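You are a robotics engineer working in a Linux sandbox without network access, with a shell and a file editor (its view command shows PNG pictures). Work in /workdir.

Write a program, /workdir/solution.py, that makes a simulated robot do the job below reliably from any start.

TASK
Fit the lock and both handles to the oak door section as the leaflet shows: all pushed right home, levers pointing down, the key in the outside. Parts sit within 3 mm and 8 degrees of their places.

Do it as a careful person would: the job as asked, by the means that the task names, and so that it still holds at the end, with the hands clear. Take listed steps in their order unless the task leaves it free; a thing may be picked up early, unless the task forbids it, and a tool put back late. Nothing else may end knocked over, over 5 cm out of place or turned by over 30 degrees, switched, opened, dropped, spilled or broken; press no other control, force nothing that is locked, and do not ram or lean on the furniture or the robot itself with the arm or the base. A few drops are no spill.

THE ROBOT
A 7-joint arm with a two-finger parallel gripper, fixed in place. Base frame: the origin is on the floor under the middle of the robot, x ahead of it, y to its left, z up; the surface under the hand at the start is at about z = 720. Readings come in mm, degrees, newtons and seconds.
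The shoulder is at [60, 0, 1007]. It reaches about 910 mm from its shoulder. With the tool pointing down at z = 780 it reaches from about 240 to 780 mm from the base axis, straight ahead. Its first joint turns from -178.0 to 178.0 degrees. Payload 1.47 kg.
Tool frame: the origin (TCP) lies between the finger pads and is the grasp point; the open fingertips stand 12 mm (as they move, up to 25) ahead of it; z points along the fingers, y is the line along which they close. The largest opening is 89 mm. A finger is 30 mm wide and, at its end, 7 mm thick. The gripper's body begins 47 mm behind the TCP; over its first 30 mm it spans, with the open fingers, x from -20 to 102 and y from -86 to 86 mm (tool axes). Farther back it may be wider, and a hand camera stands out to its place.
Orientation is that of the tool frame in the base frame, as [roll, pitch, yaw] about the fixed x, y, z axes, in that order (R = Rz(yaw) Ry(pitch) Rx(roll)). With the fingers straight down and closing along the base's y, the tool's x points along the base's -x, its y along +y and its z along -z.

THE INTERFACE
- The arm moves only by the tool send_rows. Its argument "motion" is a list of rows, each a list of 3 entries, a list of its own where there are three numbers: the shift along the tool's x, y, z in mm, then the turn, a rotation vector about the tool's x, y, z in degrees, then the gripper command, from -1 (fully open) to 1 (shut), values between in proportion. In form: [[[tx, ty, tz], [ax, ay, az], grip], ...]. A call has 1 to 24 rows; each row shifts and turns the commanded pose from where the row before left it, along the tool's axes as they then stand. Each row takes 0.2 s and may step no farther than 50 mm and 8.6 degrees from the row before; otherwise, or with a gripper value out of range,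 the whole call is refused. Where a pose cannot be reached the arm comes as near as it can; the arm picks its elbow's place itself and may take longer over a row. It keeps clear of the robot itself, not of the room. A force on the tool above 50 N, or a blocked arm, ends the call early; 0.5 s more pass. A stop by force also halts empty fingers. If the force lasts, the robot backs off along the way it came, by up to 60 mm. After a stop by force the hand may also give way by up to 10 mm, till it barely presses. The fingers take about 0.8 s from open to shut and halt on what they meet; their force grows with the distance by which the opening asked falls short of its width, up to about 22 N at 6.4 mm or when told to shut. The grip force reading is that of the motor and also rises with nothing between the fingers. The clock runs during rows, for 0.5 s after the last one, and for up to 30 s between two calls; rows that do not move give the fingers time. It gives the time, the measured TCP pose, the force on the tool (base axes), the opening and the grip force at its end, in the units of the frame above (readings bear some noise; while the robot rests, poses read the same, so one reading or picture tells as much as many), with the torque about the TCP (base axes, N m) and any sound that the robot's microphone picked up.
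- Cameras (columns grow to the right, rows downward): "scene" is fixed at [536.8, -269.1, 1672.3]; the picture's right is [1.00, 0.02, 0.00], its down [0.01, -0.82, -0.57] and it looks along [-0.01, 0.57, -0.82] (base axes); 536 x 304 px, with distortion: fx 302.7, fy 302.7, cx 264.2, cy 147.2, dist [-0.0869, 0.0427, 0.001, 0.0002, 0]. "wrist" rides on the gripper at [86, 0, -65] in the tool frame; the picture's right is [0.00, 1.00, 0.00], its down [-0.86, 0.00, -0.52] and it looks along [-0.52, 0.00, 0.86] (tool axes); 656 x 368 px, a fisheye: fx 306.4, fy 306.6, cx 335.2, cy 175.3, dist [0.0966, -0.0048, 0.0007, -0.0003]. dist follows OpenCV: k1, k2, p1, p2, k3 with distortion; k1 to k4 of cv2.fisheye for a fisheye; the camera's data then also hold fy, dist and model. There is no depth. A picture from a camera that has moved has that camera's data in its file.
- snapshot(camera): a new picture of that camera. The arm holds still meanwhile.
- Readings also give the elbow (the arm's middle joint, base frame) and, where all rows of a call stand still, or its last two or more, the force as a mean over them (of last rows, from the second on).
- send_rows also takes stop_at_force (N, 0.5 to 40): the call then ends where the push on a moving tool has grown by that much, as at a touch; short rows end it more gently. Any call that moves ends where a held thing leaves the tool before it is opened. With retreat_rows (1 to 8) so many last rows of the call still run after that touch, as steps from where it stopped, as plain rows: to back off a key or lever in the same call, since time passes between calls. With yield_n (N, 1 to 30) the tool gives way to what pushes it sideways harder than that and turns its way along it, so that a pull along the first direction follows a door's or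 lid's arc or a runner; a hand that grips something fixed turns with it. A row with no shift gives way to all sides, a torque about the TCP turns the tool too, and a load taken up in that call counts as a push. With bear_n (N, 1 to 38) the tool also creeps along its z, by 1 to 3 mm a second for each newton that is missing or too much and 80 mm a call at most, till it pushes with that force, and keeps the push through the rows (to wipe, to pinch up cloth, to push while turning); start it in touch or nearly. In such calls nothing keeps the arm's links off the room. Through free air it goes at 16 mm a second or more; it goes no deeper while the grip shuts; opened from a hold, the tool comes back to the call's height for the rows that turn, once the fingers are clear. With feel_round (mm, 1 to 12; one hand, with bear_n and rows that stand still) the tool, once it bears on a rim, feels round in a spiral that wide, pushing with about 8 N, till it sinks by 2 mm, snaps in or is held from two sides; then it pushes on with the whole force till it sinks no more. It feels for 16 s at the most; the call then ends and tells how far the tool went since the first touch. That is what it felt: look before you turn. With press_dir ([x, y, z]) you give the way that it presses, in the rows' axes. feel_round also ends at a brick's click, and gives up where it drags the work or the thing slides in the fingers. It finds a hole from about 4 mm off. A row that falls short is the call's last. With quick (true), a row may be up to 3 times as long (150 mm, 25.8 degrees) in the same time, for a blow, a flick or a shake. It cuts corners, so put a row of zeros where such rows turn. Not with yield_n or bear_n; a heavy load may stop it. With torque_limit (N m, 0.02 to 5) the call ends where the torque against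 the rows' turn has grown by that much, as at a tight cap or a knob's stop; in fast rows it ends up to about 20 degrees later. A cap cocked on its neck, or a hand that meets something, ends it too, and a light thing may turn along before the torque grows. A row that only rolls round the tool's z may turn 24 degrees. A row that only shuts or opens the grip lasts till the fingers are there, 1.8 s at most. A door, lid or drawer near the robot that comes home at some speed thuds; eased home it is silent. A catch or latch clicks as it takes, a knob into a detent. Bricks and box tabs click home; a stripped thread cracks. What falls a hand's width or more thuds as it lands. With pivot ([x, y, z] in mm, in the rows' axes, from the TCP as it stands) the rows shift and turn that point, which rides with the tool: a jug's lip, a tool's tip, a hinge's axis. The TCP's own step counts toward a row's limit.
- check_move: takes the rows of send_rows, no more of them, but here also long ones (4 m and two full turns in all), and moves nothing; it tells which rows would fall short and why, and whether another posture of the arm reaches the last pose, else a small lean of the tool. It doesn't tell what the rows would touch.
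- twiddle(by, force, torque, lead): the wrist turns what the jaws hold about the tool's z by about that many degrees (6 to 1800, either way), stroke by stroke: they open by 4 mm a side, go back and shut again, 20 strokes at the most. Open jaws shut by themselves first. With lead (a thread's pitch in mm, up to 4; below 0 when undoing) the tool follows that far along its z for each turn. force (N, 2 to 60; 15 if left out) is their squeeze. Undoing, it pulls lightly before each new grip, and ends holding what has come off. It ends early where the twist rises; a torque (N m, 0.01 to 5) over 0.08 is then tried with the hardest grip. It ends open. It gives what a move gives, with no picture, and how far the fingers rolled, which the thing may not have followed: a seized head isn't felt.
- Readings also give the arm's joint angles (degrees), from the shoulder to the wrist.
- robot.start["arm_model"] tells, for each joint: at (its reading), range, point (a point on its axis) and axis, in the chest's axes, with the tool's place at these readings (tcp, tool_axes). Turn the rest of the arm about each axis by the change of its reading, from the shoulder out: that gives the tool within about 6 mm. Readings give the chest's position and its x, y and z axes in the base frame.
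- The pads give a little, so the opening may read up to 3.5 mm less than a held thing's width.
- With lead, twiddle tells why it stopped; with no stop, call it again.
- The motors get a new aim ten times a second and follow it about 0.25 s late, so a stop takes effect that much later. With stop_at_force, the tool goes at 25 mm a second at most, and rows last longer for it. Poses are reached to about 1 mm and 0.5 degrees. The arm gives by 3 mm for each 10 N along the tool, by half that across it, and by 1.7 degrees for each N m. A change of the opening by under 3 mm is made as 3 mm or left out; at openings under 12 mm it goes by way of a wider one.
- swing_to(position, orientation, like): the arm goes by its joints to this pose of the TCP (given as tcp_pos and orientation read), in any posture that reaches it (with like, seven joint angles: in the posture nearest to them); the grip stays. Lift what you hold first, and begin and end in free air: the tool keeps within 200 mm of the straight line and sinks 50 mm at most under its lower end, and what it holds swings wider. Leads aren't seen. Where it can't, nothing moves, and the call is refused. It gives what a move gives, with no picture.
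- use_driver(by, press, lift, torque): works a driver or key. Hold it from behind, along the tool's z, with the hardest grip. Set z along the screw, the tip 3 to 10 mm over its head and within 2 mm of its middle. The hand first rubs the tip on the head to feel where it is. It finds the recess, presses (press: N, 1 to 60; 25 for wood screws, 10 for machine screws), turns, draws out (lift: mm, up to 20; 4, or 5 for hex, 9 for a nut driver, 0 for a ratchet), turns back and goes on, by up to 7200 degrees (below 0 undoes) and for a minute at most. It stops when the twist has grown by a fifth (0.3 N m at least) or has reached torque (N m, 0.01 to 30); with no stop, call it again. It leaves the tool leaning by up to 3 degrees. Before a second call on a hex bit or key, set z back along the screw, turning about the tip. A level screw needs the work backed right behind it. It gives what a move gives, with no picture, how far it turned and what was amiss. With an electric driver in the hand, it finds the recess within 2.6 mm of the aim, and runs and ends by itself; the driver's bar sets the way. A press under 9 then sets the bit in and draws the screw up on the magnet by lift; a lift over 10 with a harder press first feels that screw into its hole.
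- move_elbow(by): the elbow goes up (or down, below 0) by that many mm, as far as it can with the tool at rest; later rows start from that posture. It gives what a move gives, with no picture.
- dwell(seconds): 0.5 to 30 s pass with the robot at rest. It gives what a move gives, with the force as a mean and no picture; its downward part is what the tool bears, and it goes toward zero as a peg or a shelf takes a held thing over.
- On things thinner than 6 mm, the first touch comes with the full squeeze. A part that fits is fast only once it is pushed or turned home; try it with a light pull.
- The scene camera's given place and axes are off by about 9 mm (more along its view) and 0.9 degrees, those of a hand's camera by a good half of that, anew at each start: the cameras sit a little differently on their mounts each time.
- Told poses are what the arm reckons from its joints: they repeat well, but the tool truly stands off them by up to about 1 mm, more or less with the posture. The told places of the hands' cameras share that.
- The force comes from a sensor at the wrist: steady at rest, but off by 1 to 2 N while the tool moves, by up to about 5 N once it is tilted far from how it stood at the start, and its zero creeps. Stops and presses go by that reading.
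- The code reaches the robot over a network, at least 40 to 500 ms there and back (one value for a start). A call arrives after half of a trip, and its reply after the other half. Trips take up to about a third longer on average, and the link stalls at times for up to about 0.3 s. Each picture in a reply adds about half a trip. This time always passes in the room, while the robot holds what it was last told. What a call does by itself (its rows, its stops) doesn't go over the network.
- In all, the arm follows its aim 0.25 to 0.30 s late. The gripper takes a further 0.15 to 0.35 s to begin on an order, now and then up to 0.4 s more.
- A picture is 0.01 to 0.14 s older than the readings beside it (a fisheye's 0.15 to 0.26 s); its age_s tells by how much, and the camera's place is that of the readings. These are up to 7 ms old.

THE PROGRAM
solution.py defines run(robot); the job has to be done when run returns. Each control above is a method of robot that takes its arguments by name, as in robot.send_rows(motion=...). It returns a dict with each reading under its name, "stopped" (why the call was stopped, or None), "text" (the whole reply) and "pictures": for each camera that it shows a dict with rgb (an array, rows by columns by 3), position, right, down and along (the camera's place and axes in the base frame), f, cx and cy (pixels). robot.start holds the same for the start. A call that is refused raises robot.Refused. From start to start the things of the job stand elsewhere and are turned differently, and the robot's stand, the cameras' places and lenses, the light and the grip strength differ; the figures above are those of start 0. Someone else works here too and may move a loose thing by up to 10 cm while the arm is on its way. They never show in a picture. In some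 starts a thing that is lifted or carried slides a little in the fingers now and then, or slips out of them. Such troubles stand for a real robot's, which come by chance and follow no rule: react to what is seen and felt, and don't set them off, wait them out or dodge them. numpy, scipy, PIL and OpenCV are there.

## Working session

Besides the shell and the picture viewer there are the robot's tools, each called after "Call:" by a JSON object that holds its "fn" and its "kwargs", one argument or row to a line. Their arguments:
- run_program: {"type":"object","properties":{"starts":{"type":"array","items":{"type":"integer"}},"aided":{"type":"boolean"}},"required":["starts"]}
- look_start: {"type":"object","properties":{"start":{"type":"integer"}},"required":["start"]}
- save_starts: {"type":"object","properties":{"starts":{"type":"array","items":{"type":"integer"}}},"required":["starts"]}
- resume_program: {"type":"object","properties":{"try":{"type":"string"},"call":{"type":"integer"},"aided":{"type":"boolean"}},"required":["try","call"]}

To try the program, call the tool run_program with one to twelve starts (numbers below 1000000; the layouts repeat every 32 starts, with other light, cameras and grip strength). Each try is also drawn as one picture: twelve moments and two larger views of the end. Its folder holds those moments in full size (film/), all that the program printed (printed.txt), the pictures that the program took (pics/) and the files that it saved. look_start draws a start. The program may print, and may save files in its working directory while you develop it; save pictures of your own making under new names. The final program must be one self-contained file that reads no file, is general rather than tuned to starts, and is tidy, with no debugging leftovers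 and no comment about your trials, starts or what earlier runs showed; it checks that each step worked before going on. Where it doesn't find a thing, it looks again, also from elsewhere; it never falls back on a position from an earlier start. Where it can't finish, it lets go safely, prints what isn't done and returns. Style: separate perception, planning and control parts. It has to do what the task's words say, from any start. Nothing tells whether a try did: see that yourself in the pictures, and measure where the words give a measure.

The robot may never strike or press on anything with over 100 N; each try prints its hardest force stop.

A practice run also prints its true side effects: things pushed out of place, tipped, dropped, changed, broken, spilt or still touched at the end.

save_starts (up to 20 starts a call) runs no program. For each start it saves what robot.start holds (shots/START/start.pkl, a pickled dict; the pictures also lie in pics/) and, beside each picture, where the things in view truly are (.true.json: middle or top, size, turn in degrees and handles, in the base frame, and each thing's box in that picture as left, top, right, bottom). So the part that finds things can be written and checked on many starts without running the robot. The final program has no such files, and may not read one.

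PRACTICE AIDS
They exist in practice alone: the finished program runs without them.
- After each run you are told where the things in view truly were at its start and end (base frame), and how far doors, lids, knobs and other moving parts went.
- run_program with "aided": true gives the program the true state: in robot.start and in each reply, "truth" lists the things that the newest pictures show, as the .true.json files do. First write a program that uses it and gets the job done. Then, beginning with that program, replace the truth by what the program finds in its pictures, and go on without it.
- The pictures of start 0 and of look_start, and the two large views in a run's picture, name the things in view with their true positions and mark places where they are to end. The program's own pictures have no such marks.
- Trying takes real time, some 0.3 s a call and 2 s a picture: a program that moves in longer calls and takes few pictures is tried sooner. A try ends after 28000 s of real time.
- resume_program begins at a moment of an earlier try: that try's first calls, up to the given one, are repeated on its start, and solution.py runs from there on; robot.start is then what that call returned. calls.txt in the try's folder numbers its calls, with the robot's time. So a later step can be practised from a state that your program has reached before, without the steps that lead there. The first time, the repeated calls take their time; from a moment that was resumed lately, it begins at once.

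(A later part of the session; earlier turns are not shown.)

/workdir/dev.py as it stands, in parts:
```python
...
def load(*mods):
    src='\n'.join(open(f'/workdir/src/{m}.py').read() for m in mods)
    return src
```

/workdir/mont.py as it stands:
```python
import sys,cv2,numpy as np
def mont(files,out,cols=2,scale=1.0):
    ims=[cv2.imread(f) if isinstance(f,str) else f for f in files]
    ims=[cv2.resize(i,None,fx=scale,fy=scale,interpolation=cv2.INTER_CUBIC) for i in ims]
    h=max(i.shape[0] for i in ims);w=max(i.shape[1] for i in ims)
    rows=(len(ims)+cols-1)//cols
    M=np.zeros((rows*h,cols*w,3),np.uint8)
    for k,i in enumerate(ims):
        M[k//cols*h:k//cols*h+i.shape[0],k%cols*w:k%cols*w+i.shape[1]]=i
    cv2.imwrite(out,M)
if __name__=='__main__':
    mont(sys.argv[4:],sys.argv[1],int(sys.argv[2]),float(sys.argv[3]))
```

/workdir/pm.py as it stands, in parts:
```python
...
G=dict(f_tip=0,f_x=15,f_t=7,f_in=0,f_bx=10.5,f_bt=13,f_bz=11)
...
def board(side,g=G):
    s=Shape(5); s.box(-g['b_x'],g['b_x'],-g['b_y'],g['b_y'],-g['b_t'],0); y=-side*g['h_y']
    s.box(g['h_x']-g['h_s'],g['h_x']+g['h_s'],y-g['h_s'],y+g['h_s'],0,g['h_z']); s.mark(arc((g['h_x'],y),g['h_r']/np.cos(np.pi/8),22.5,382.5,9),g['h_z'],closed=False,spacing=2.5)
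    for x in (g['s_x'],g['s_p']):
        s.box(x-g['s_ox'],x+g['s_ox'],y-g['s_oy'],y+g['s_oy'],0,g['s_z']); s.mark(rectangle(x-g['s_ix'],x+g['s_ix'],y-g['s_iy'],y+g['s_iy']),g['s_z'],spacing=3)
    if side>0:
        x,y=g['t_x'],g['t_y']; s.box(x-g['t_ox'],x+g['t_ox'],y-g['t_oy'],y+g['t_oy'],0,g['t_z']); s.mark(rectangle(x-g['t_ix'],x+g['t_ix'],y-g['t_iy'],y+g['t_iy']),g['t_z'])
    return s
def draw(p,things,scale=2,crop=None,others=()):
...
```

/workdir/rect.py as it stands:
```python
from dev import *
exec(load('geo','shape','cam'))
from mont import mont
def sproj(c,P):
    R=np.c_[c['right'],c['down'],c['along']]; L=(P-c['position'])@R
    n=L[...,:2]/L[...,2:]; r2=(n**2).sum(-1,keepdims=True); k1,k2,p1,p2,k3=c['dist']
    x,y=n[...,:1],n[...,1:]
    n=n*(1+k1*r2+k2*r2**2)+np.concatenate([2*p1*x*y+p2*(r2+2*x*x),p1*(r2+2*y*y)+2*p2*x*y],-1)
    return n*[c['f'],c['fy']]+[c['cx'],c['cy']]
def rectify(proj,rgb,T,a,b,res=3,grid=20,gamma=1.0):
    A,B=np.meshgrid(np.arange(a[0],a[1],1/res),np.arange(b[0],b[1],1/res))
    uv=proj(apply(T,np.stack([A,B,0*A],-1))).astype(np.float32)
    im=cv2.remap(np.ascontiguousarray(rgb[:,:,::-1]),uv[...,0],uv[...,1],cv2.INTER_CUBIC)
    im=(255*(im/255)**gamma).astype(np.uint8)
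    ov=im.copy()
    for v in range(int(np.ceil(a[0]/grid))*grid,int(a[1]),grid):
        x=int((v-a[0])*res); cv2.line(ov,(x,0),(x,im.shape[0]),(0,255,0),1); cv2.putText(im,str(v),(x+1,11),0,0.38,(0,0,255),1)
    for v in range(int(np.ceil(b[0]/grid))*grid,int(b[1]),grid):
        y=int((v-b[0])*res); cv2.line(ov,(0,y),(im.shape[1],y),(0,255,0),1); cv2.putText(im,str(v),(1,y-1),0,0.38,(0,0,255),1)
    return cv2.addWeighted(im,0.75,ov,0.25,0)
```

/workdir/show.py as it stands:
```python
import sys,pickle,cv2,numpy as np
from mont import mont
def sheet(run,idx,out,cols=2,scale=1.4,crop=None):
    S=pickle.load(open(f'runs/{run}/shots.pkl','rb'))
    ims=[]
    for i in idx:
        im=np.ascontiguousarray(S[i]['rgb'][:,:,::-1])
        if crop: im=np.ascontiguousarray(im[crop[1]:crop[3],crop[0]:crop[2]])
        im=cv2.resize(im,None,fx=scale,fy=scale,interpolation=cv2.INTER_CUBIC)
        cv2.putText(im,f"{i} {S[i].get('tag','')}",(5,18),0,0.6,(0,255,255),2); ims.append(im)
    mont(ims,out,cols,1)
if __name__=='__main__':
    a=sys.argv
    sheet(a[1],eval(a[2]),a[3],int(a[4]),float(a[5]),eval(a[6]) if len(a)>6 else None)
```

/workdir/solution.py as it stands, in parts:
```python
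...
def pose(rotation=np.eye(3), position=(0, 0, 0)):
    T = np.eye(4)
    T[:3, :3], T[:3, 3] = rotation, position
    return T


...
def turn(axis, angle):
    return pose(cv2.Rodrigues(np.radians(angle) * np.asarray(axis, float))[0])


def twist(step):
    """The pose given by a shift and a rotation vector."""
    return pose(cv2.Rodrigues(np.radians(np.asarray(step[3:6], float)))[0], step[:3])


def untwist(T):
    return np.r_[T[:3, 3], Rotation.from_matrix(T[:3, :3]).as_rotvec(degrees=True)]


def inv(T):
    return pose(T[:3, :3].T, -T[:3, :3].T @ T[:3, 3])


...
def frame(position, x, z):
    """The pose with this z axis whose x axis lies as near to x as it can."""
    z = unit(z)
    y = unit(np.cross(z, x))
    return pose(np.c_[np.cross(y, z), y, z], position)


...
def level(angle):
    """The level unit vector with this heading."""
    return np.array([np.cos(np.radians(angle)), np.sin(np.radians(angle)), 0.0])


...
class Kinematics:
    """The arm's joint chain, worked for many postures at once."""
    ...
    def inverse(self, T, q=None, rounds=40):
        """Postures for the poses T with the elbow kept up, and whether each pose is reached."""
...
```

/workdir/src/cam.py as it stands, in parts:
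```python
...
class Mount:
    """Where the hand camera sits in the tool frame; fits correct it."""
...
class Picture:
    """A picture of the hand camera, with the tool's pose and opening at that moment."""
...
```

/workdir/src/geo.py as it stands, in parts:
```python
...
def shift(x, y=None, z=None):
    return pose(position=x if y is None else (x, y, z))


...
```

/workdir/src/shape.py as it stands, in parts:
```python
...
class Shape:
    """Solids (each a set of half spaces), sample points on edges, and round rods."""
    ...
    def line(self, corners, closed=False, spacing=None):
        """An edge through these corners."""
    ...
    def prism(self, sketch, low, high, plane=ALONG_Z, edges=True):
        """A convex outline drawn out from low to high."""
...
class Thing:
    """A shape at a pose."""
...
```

View /workdir/v/a.png

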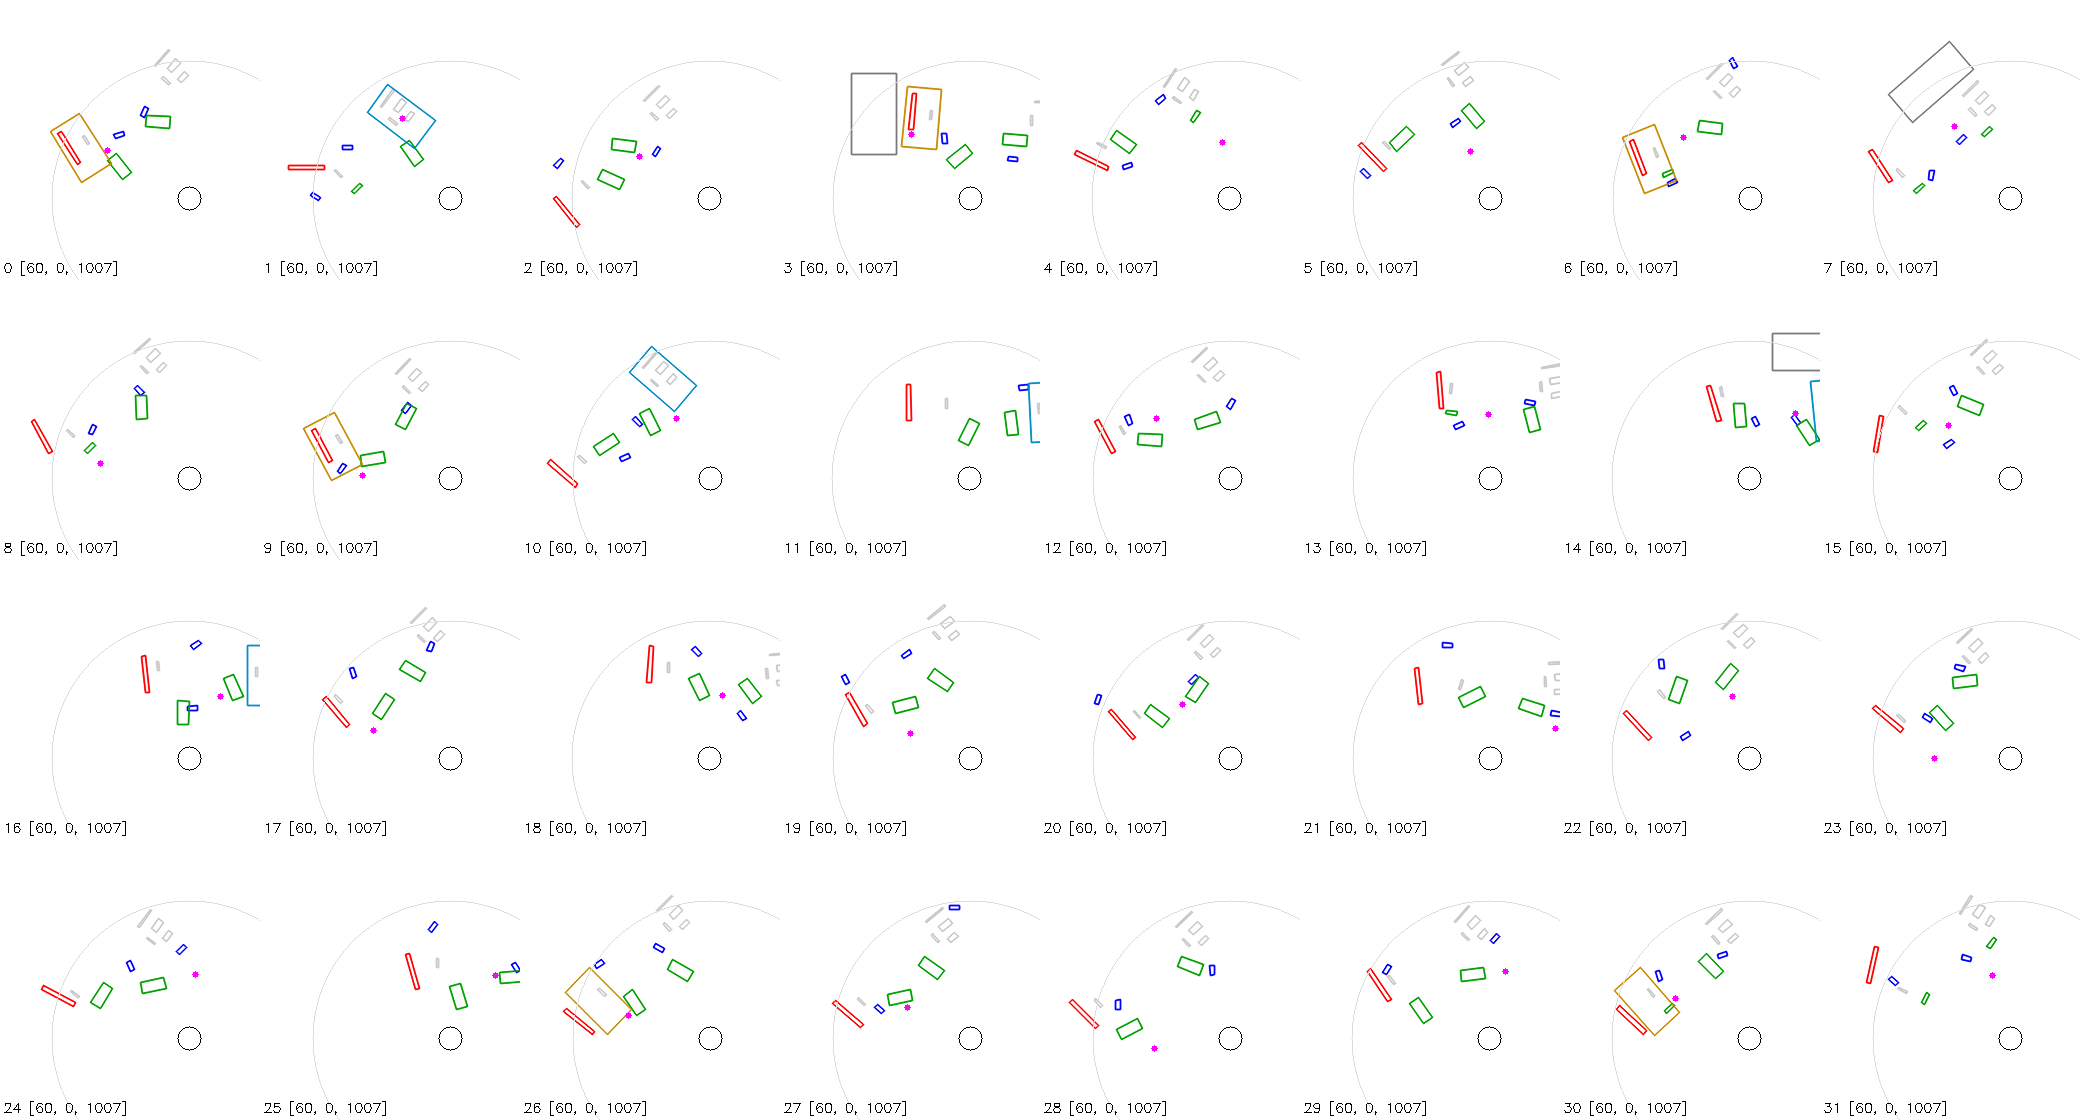

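```bash
cd /workdir; cat > src/xs.py <<'E'
import pickle
NOMINAL=twist([86.2,0,-64.3,-24.38,-24.35,87.6])
def reading(r): return pose(Rotation.from_euler('xyz',r['orientation'],degrees=True).as_matrix(),r['tcp_pos'])
def viewpoint(target,side,pitch,dist,up=8,roll=0):
    T=frame((0,0,0),level(side),-Z)@turn(X,roll)@turn(Y,31.1-pitch-up)
    C=T@NOMINAL
    d=C[:3,:3]@np.array([0,-np.sin(np.radians(up)),np.cos(np.radians(up))])
    T[:3,3]=np.array(target)-dist*d-C[:3,3]
    return T
def run(robot):
    np.set_printoptions(suppress=True,linewidth=150)
    K=Kinematics(robot.start); shots=[]
    views=[]
    for az in range(-45,106,25): views.append(viewpoint(K.shoulder*[1,1,0]+400*level(az)+720*Z,az,5,440))
    for az in range(100,-51,-25): views.append(viewpoint(K.shoulder*[1,1,0]+670*level(az-7)+720*Z,az-7,-14,450))
    for T in views:
        q,ok=K.inverse(T)
        r=robot.swing_to(position=T[:3,3].tolist(),orientation=Rotation.from_matrix(T[:3,:3]).as_euler('xyz',degrees=True).tolist(),like=q[0].tolist())
        s=robot.snapshot(camera='wrist'); c=dict(s['pictures']['wrist']); c.update(T=T,width=r['width'],truth=s.get('truth'),tag=''); shots.append(c)
        print(ok,T[:3,3].round(),untwist(inv(T)@reading(r)).round(2),(np.array(r['joint angles'])-q[0]).round(),r['clock'],r['stopped'])
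    print(r['text'])
    pickle.dump(shots,open('shots.pkl','wb'))
E
cat src/{geo,kin,xs}.py > solution.py
```

```text
(no output)
```

Call:
{"fn": "run_program", "kwargs": {
  "starts": [1],
  "aided": true
}}

```text
start 1: the program ran to its end; ended at 37 s after 28 calls; force stops 0; side effects: none; picture: runs/015_start1/film.png
truly, at the start (base frame, mm): sash lock middle [221.0, 747.0, 772.0], turned -179.0 degrees; square spindle middle [579.0, 327.0, 747.0], turned -37.0 degrees; lock cylinder middle [541.0, 261.0, 751.0], turned -37.0 degrees; lever rose middle [70.0, 700.0, 731.0], turned -31.0 degrees; keyhole plate middle [190.0, 582.0, 754.0], turned -46.0 degrees; steel lever middle [112.0, 483.0, 791.0], turned 134.0 degrees; lever rose middle [326.0, 532.0, 745.0], turned 1.0 degrees; keyhole plate middle [461.0, 297.0, 754.0], turned -37.0 degrees; steel lever middle [296.0, 199.0, 734.0], turned 126.0 degrees; door key middle [486.0, 209.0, 747.0], turned -37.0 degrees; cylinder board middle [485.0, 253.0, 752.0], turned -37.0 degrees
truly, at the end (base frame, mm): sash lock middle [221.0, 747.0, 772.0], turned -179.0 degrees; square spindle middle [579.0, 327.0, 747.0], turned -37.0 degrees; lock cylinder middle [541.0, 261.0, 751.0], turned -37.0 degrees; lever rose middle [70.0, 700.0, 731.0], turned -31.0 degrees; keyhole plate middle [190.0, 582.0, 754.0], turned -46.0 degrees; steel lever middle [112.0, 483.0, 791.0], turned 134.0 degrees; lever rose middle [326.0, 532.0, 745.0], turned 1.0 degrees; keyhole plate middle [461.0, 297.0, 754.0], turned -37.0 degrees; steel lever middle [296.0, 199.0, 734.0], turned 126.0 degrees; door key middle [486.0, 209.0, 747.0], turned -37.0 degrees
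[ True] [ 326. -266. 1070.] [-0.17  0.27  0.08 -0.    0.2  -0.  ] [ 2. -0. -1.  0. -1. -0.  1.] 3.9 None
[ True] [ 414. -129. 1070.] [-0.43  1.18  0.42  0.1   0.1  -0.  ] [ 0. -0. -1.  0. -0. -0. -0.] 6.8 None
[ True] [ 435.   33. 1070.] [-0.04 -0.19 -0.4  -0.04 -0.1  -0.19] [-0.  0.  0. -0.  0.  0. -0.] 8.8 None
[ True] [ 386.  188. 1070.] [-0.93  0.    0.47 -0.3  -0.2  -0.  ] [-1.  0.  1.  0.  0.  0. -0.] 11.0 None
[ True] [ 276.  308. 1070.] [-0.61 -1.05 -0.27 -0.27  0.   -0.1 ] [-1. -0.  1.  0.  1.  0. -0.] 13.1 None
[ True] [ 125.  371. 1070.] [ 0.17  0.21  0.83 -0.26 -0.1   0.19] [-2.  0.  2.  0.  1.  0. -1.] 16.0 None
[ True] [ -38.  363. 1070.] [-0.26 -0.53  0.37 -0.11 -0.1  -0.29] [-3.  0.  2. -0.  2.  0. -1.] 18.0 None
[ True] [  32.  530. 1053.] [ 0.03 -0.39 -0.44 -0.16  0.1   0.08] [ 0. -0. -0.  0. -0. -0.  1.] 21.2 None
[ True] [ 259.  492. 1053.] [ 0.17  0.15 -0.08  0.06  0.2  -0.08] [-1. -0.  1.  0.  1. -0. -1.] 23.3 None
[ True] [ 448.  362. 1053.] [-0.46 -0.71 -0.18  0.02  0.2  -0.16] [ 0. -0. -0.  0.  0. -0. -0.] 26.2 None
[ True] [ 565.  164. 1053.] [-0.66 -0.64 -0.46 -0.04  0.1  -0.08] [ 1. -0. -0.  0. -1. -0.  0.] 28.3 None
[ True] [ 587.  -65. 1053.] [-0.67 -0.43  0.04 -0.14  0.1  -0.08] [ 0. -0. -0.  0. -0. -0.  0.] 31.3 None
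[ True] [ 510. -281. 1053.] [ 0.05 -0.35 -0.17  0.02  0.   -0.16] [ 1. -0. -1.  0. -1. -0.  0.] 33.5 None
[ True] [ 349. -445. 1053.] [-0.45  0.2  -0.3  -0.02 -0.1   0.16] [ 1. -0. -1. -0. -1.  0.  1.] 35.8 None
clock: 35.8
tcp_pos: [348.8, -445.0, 1053.3]
orientation: [-179.9, -37.0, -57.2]
wrist_force: [0.2, 0.1, 0.3]
ft_torque: [0.02, 0.04, -0.01]
width: 88.8
finger_force: 0.0
joint angles: [-55.7, -13.1, -1.3, 132.3, -0.6, 23.8, 0.6]
elbow: [50.1, 11.9, 1304.1]
chest position: [-0.1, -0.0, 1006.9]
chest axes: [[1.0, -0.0001, 0.0], [0.0001, 1.0, 0.0], [0.0, 0.0, 1.0]]
```

```bash
cd /workdir; r=$(ls runs | tail -1); python3 show.py $r "range(14)" v/a.png 3 1
```

```text
(no output)
```

View /workdir/v/a.png

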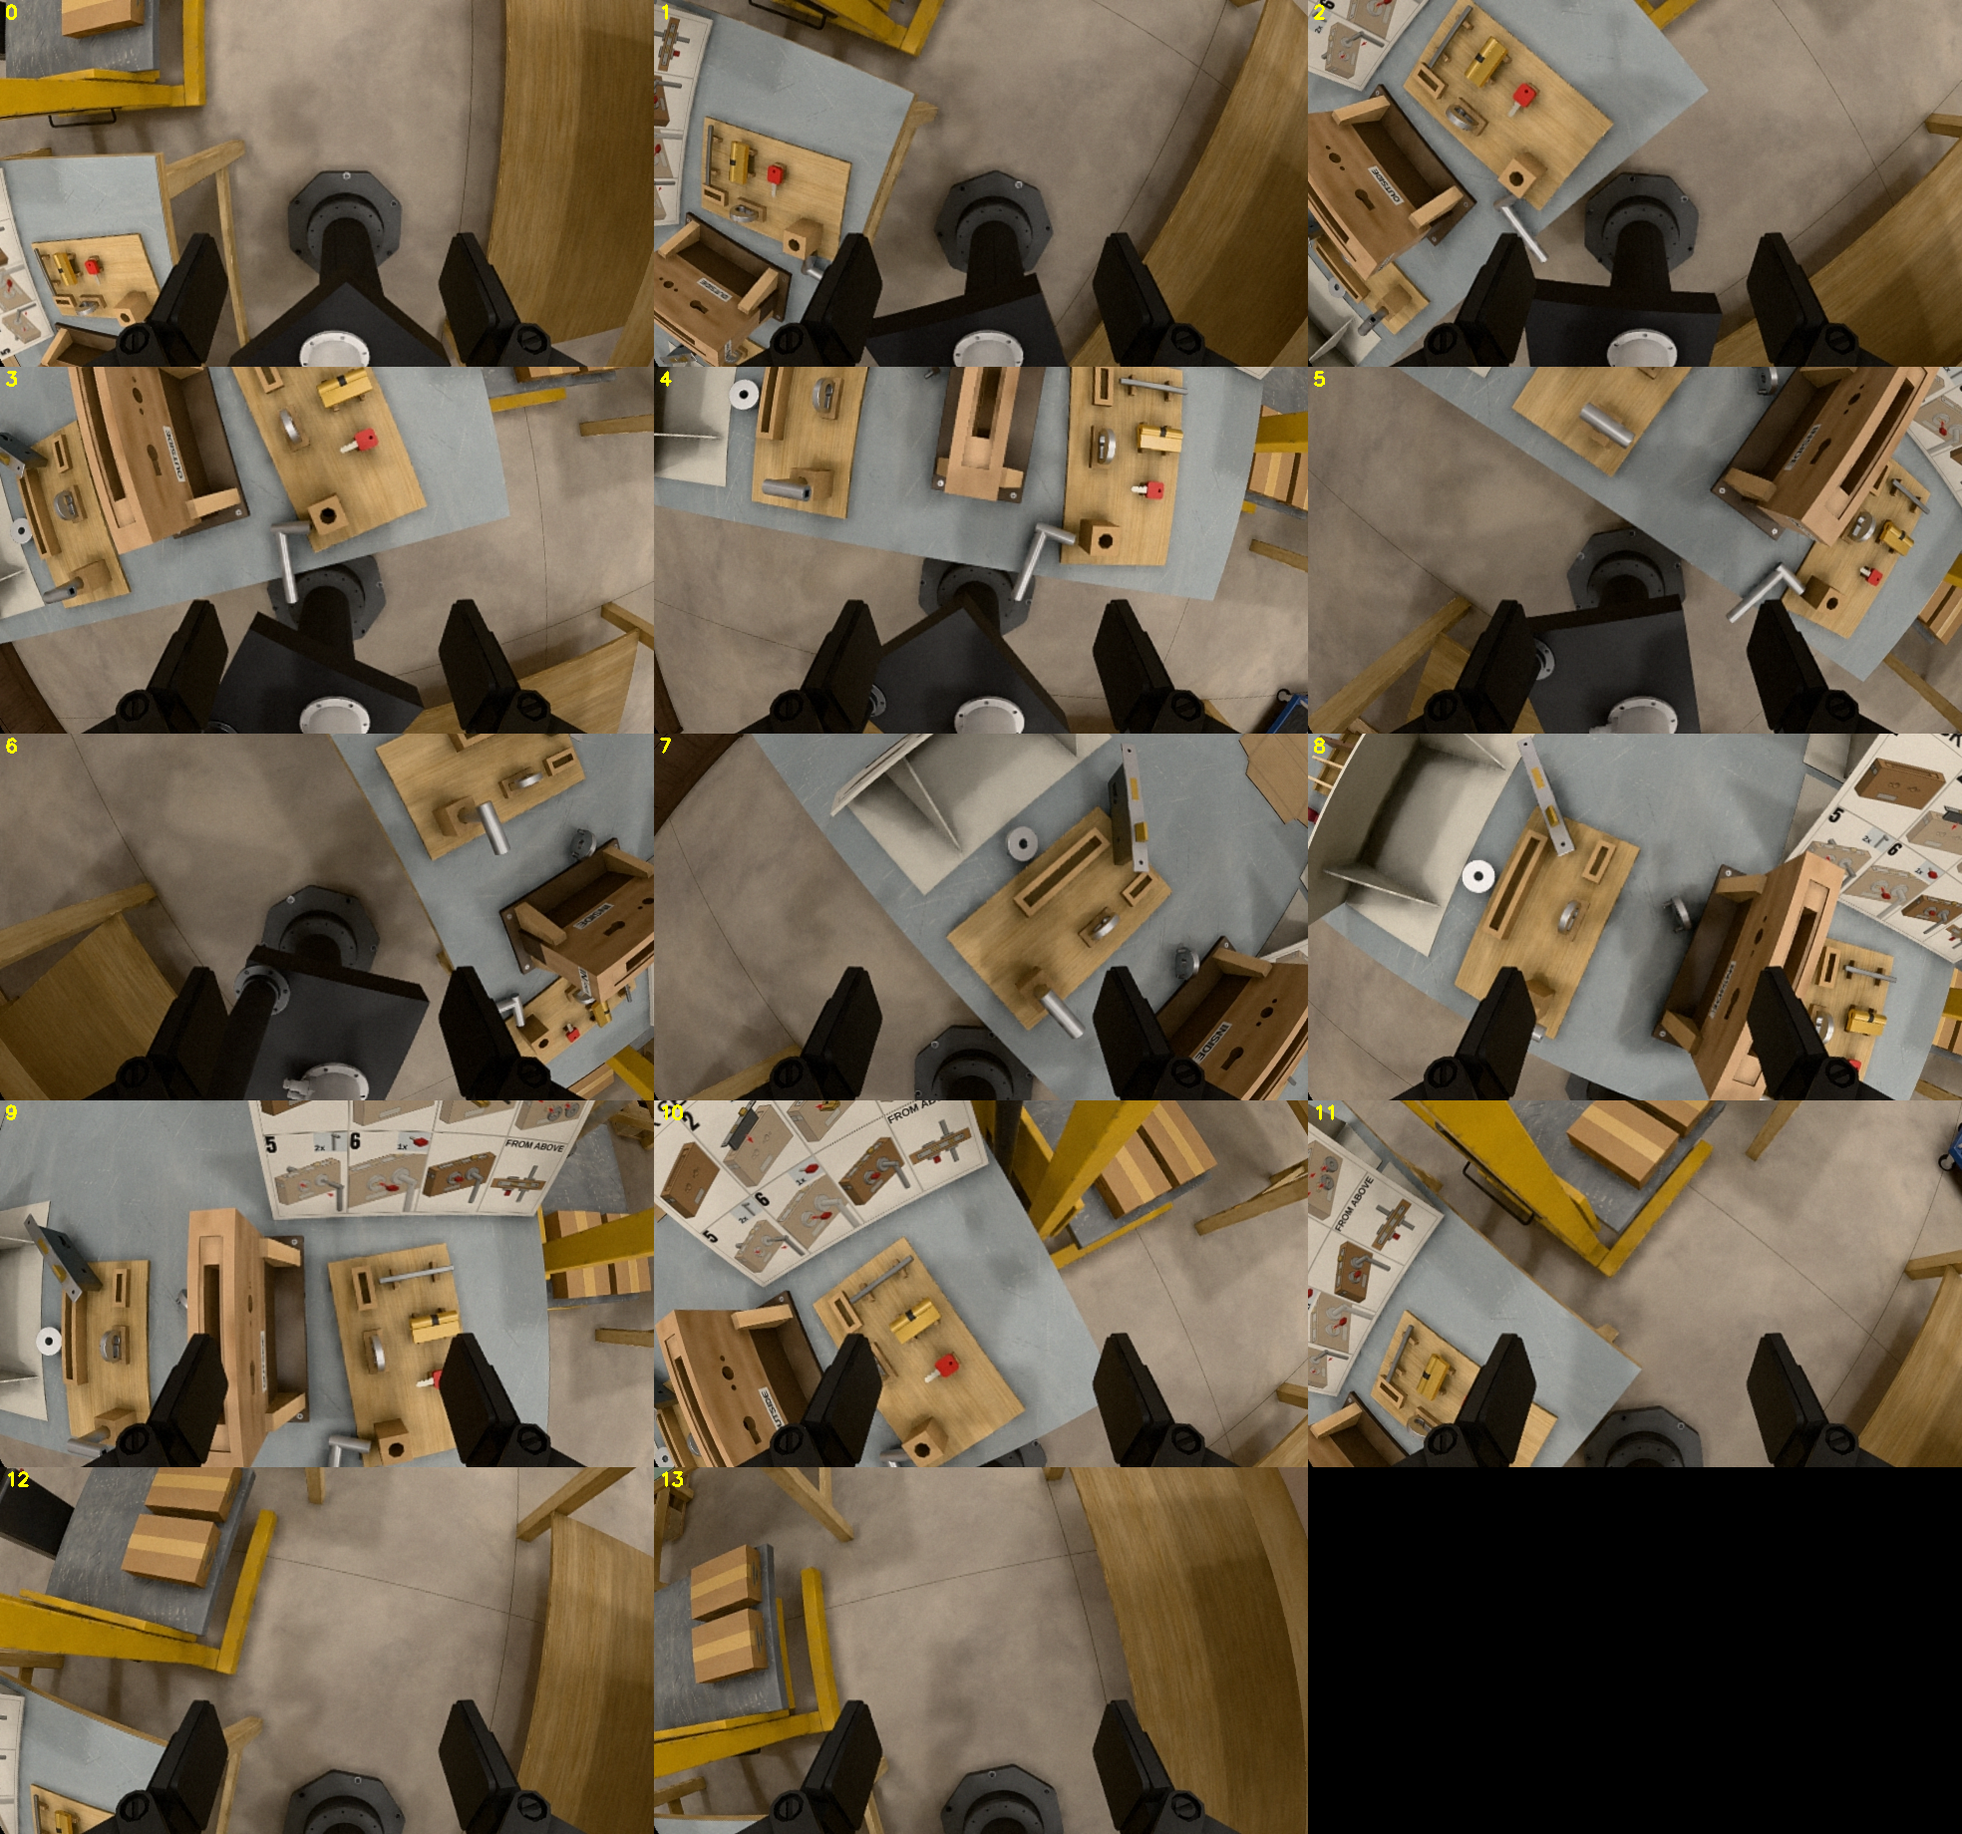

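```bash
cd /workdir; python3 - <<'E'
import pickle,numpy as np
S=pickle.load(open('runs/015_start1/shots.pkl','rb'))
seen={}
for s in S:
    for t in s['truth']: seen[(t['name'],tuple(t['centre']))]=t
for t in seen.values(): print({k:v for k,v in t.items() if k!='box'})
print({k:v for k,v in S[0].items() if k not in('rgb','truth')})
E
python3 show.py 015_start1 "[7,8]" v/a.png 2 1.5
```

```text
{'name': 'sash lock', 'centre': [221.0, 747.0, 772.0], 'size': [22.0, 190.0, 86.0], 'yaw': -179.0, 'tilt': 0, 'foot_top_z': [729.0, 815.0]}
{'name': 'square spindle', 'centre': [579.0, 327.0, 747.0], 'size': [110.0, 8.0, 8.0], 'yaw': -37.0, 'tilt': 0, 'foot_top_z': [743.0, 751.0]}
{'name': 'lock cylinder', 'centre': [541.0, 261.0, 751.0], 'size': [66.0, 33.0, 16.0], 'yaw': -37.0, 'tilt': 1, 'foot_top_z': [743.0, 760.0]}
{'name': 'lever rose', 'centre': [70.0, 700.0, 731.0], 'size': [23.0, 50.0, 50.0], 'yaw': -31.0, 'tilt': 60, 'foot_top_z': [709.0, 753.0]}
{'name': 'keyhole plate', 'centre': [190.0, 582.0, 754.0], 'size': [10.0, 50.0, 50.0], 'yaw': -46.0, 'tilt': 0, 'foot_top_z': [729.0, 779.0]}
{'name': 'steel lever', 'centre': [112.0, 483.0, 791.0], 'size': [58.0, 19.0, 124.0], 'yaw': 134.0, 'tilt': 0, 'foot_top_z': [729.0, 853.0]}
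{'name': 'lever rose', 'centre': [326.0, 532.0, 745.0], 'size': [23.0, 50.0, 50.0], 'yaw': 1.0, 'tilt': 0, 'foot_top_z': [720.0, 770.0]}
{'name': 'keyhole plate', 'centre': [461.0, 297.0, 754.0], 'size': [10.0, 50.0, 50.0], 'yaw': -37.0, 'tilt': 0, 'foot_top_z': [729.0, 779.0]}
{'name': 'steel lever', 'centre': [296.0, 199.0, 734.0], 'size': [58.0, 19.0, 124.0], 'yaw': 126.0, 'tilt': 88, 'foot_top_z': [717.0, 751.0]}
{'name': 'door key', 'centre': [486.0, 209.0, 747.0], 'size': [52.0, 25.0, 8.0], 'yaw': -37.0, 'tilt': 0, 'foot_top_z': [743.0, 751.0]}
{'name': 'cylinder board', 'centre': [485.0, 253.0, 752.0], 'size': [180.0, 310.0, 65.0], 'yaw': -37.0, 'tilt': 0, 'foot_top_z': [720.0, 785.0]}
{'name': 'lock board', 'centre': [144.0, 601.0, 752.0], 'size': [180.0, 310.0, 65.0], 'yaw': -46.0, 'tilt': 0, 'foot_top_z': [720.0, 785.0]}
{'name': 'leaflet', 'centre': [-1.0, 849.0, 838.0], 'size': [420.0, 235.0, 236.0], 'yaw': -135.0, 'tilt': 0, 'foot_top_z': [720.0, 956.0]}
{'name': 'leaflet', 'centre': [717.0, 455.0, 853.0], 'size': [420.0, 193.0, 265.0], 'yaw': -45.0, 'tilt': 0, 'foot_top_z': [720.0, 985.0]}
{'position': array([ 369.6, -309.5, 1158.3]), 'right': array([-0.7067, -0.7075,  0.0026]), 'down': array([-0.6895,  0.6894,  0.2219]), 'along': array([-0.1588,  0.1551, -0.9751]), 'f': 306.4, 'cx': 335.2, 'cy': 175.3, 'fy': 306.6, 'dist': array([ 0.0966, -0.0048,  0.0007, -0.0003]), 'model': 'fisheye', 'age_s': 0.184, 'T': array([[ 6.72116119e-01, -7.07106781e-01,  2.19681410e-01,
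         3.26089049e+02],
       [-6.72116119e-01, -7.07106781e-01, -2.19681410e-01,
        -2.66006833e+02],
       [ 3.10676430e-01,  0.00000000e+00, -9.50515732e-01,
         1.07043341e+03],
       [ 0.00000000e+00,  0.00000000e+00,  0.00000000e+00,
         1.00000000e+00]]), 'width': 88.8, 'tag': ''}
```

View /workdir/v/a.png

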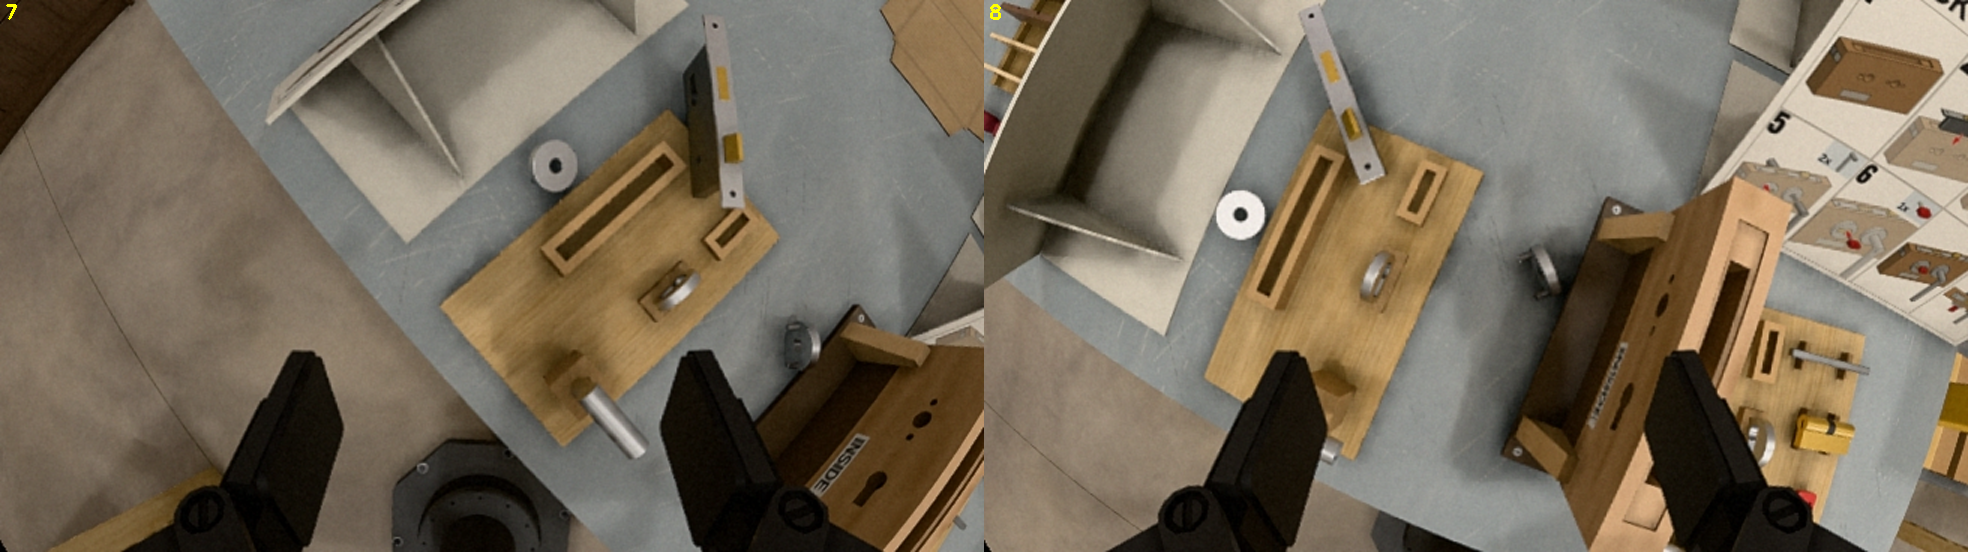

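```bash
cd /workdir; cat > t10.py <<'E'
from pm import *
g0,parts,DT,MT=pickle.load(open('cal1.pkl','rb')); G.update(g0); parts=dict(parts)
S=pickle.load(open('runs/005_start0/shots.pkl','rb'))
m=Mount(MT.copy()); P=[Picture(s,s['T'],s['width'],m) for s in S]
ims=[]
for i,h in ((9,17),(8,17),(11,17),(10,17)):
    ims.append(rectify(P[i].project,P[i].rgb,parts['bc']@shift(0,0,h),(-60,140),(-95,35),4.5,10,0.8))
mont(ims,'v/a.png',2)
E
python3 t10.py
```

```text
(no output)
```

View /workdir/v/a.png

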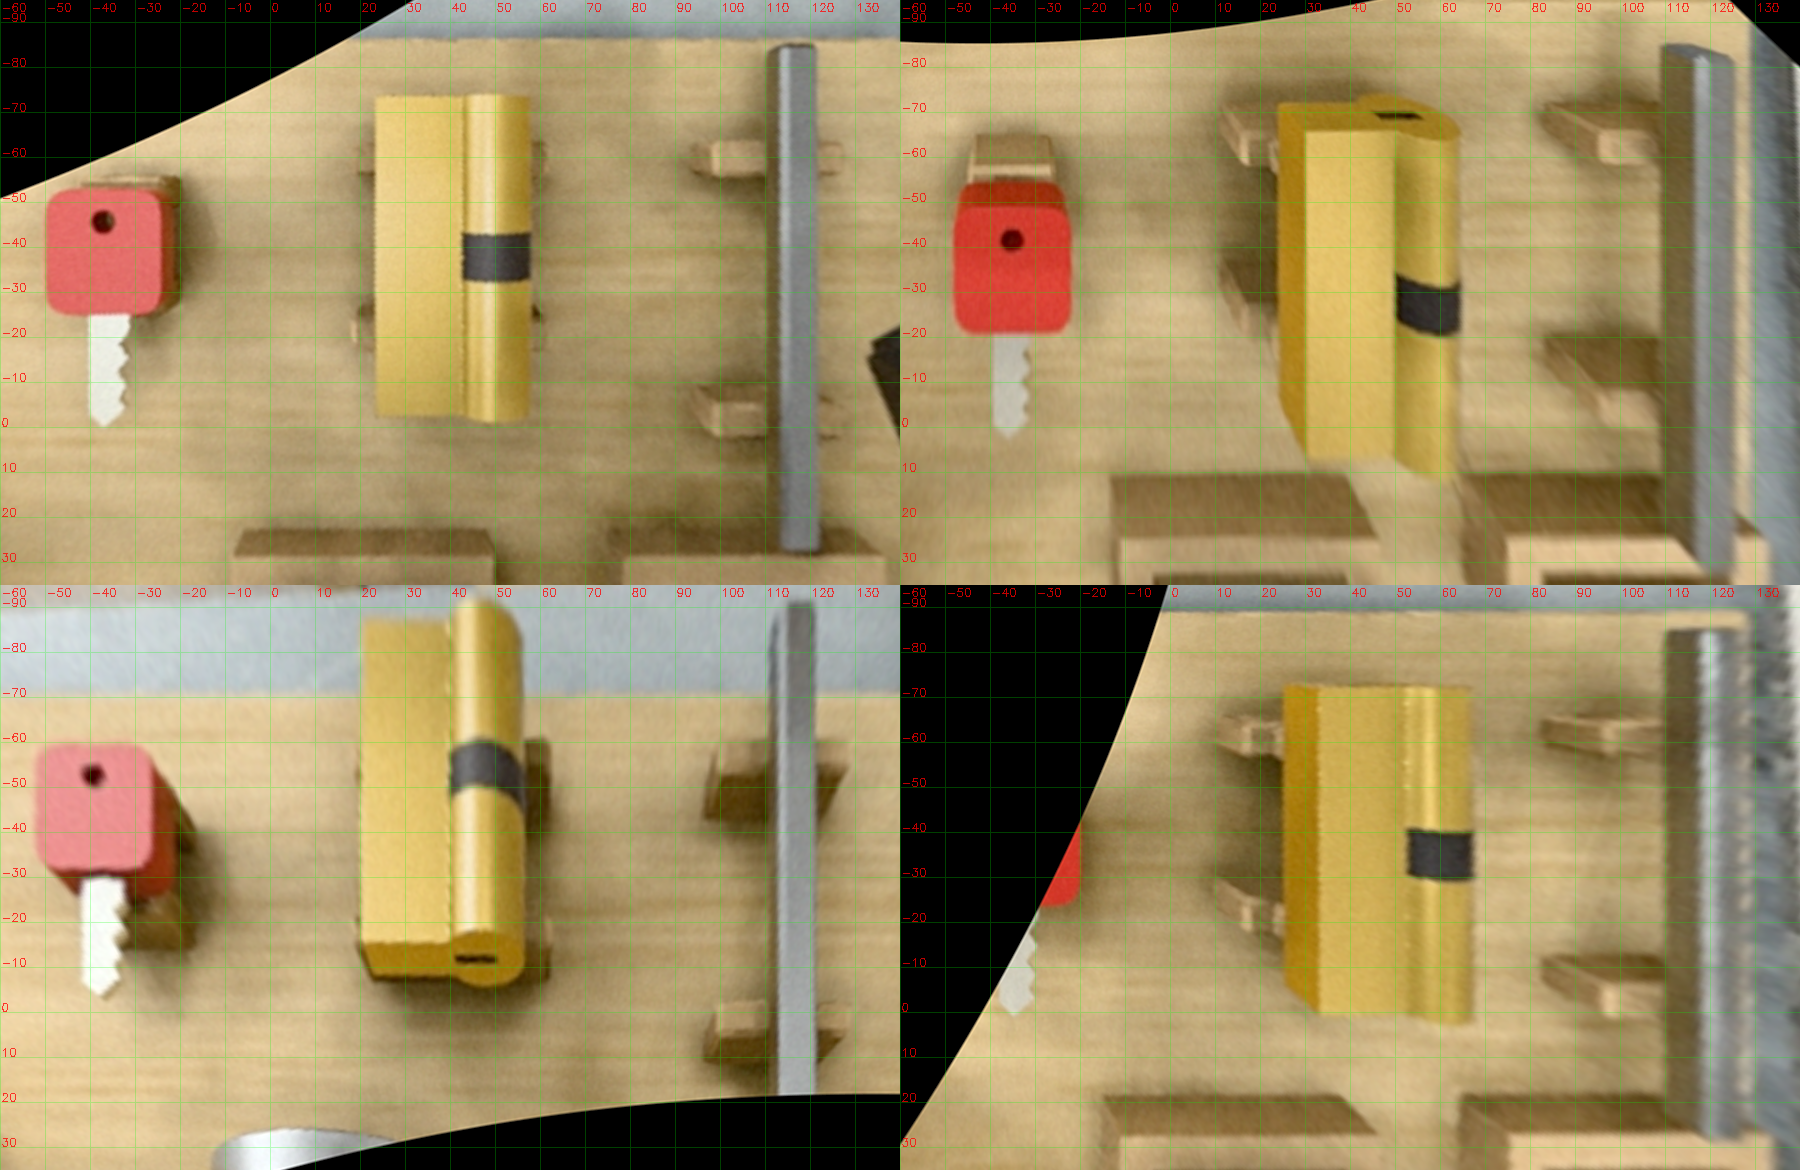

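```bash
cd /workdir; cat > t11.py <<'E'
from pm import *
S=pickle.load(open('runs/015_start1/shots.pkl','rb'))
m=Mount(twist([86.2,0,-64.3,-24.38,-24.35,87.6])); P=[Picture(s,s['T'],s['width'],m) for s in S]
g0,parts,DT,MT=pickle.load(open('cal1.pkl','rb')); G.update(g0)
bl=Thing('b',board(1),shift(144,601,728.6)@turn(Z,44)); bc=Thing('b',board(-1),shift(485,253,728.6)@turn(Z,53))
fit([bl,bc],P[1:11],give=[5,5,2,.5,.5,2],mount_give=[6,6,6,1,1,1]); print(untwist(m.T).round(2))
def leaf(n):
  def f(g=G):
    s=Shape(8); d,h,t,b,r,ry,rz,bx=[g[n+k] for k in 'd h t b r ry rz bx'.split()]
    # front foot at y=-d/2, top at y=t
    s.prism([[-d/2,0],[t,h],[t+3,h-2],[-d/2+4,0]],-210,210,ALONG_X,edges=False)
    s.line([[-210,-d/2,2],[-210,t,h],[210,t,h],[210,-d/2,2]],True)
    s.line([[-bx,-d/2+5,2],[-bx,b,2],[bx,b,2],[bx,-d/2+5,2]])
    for k in (-1,1): s.line([[k*r,ry,2],[k*r,-d/2+(t+d/2)*rz/h+3,rz]])
    return s
  return f
G.update(Ad=193,Ah=265,At=60,Ab=96,Ar=126,Ary=90,Arz=190,Abx=210,Bd=235,Bh=236,Bt=80,Bb=117,Br=126,Bry=110,Brz=170,Bbx=210)
A=Thing('A',leaf('A')(),shift(717,455,720)@turn(Z,-45)); B=Thing('B',leaf('B')(),shift(-1,849,720)@turn(Z,-135))
mont([draw(P[i],[A,B],1.4) for i in (7,8,9,10)],'v/a.png',2)
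E
python3 t11.py
```

```text
[ 88.08   0.77 -66.6  -24.84 -24.65  87.68]
```

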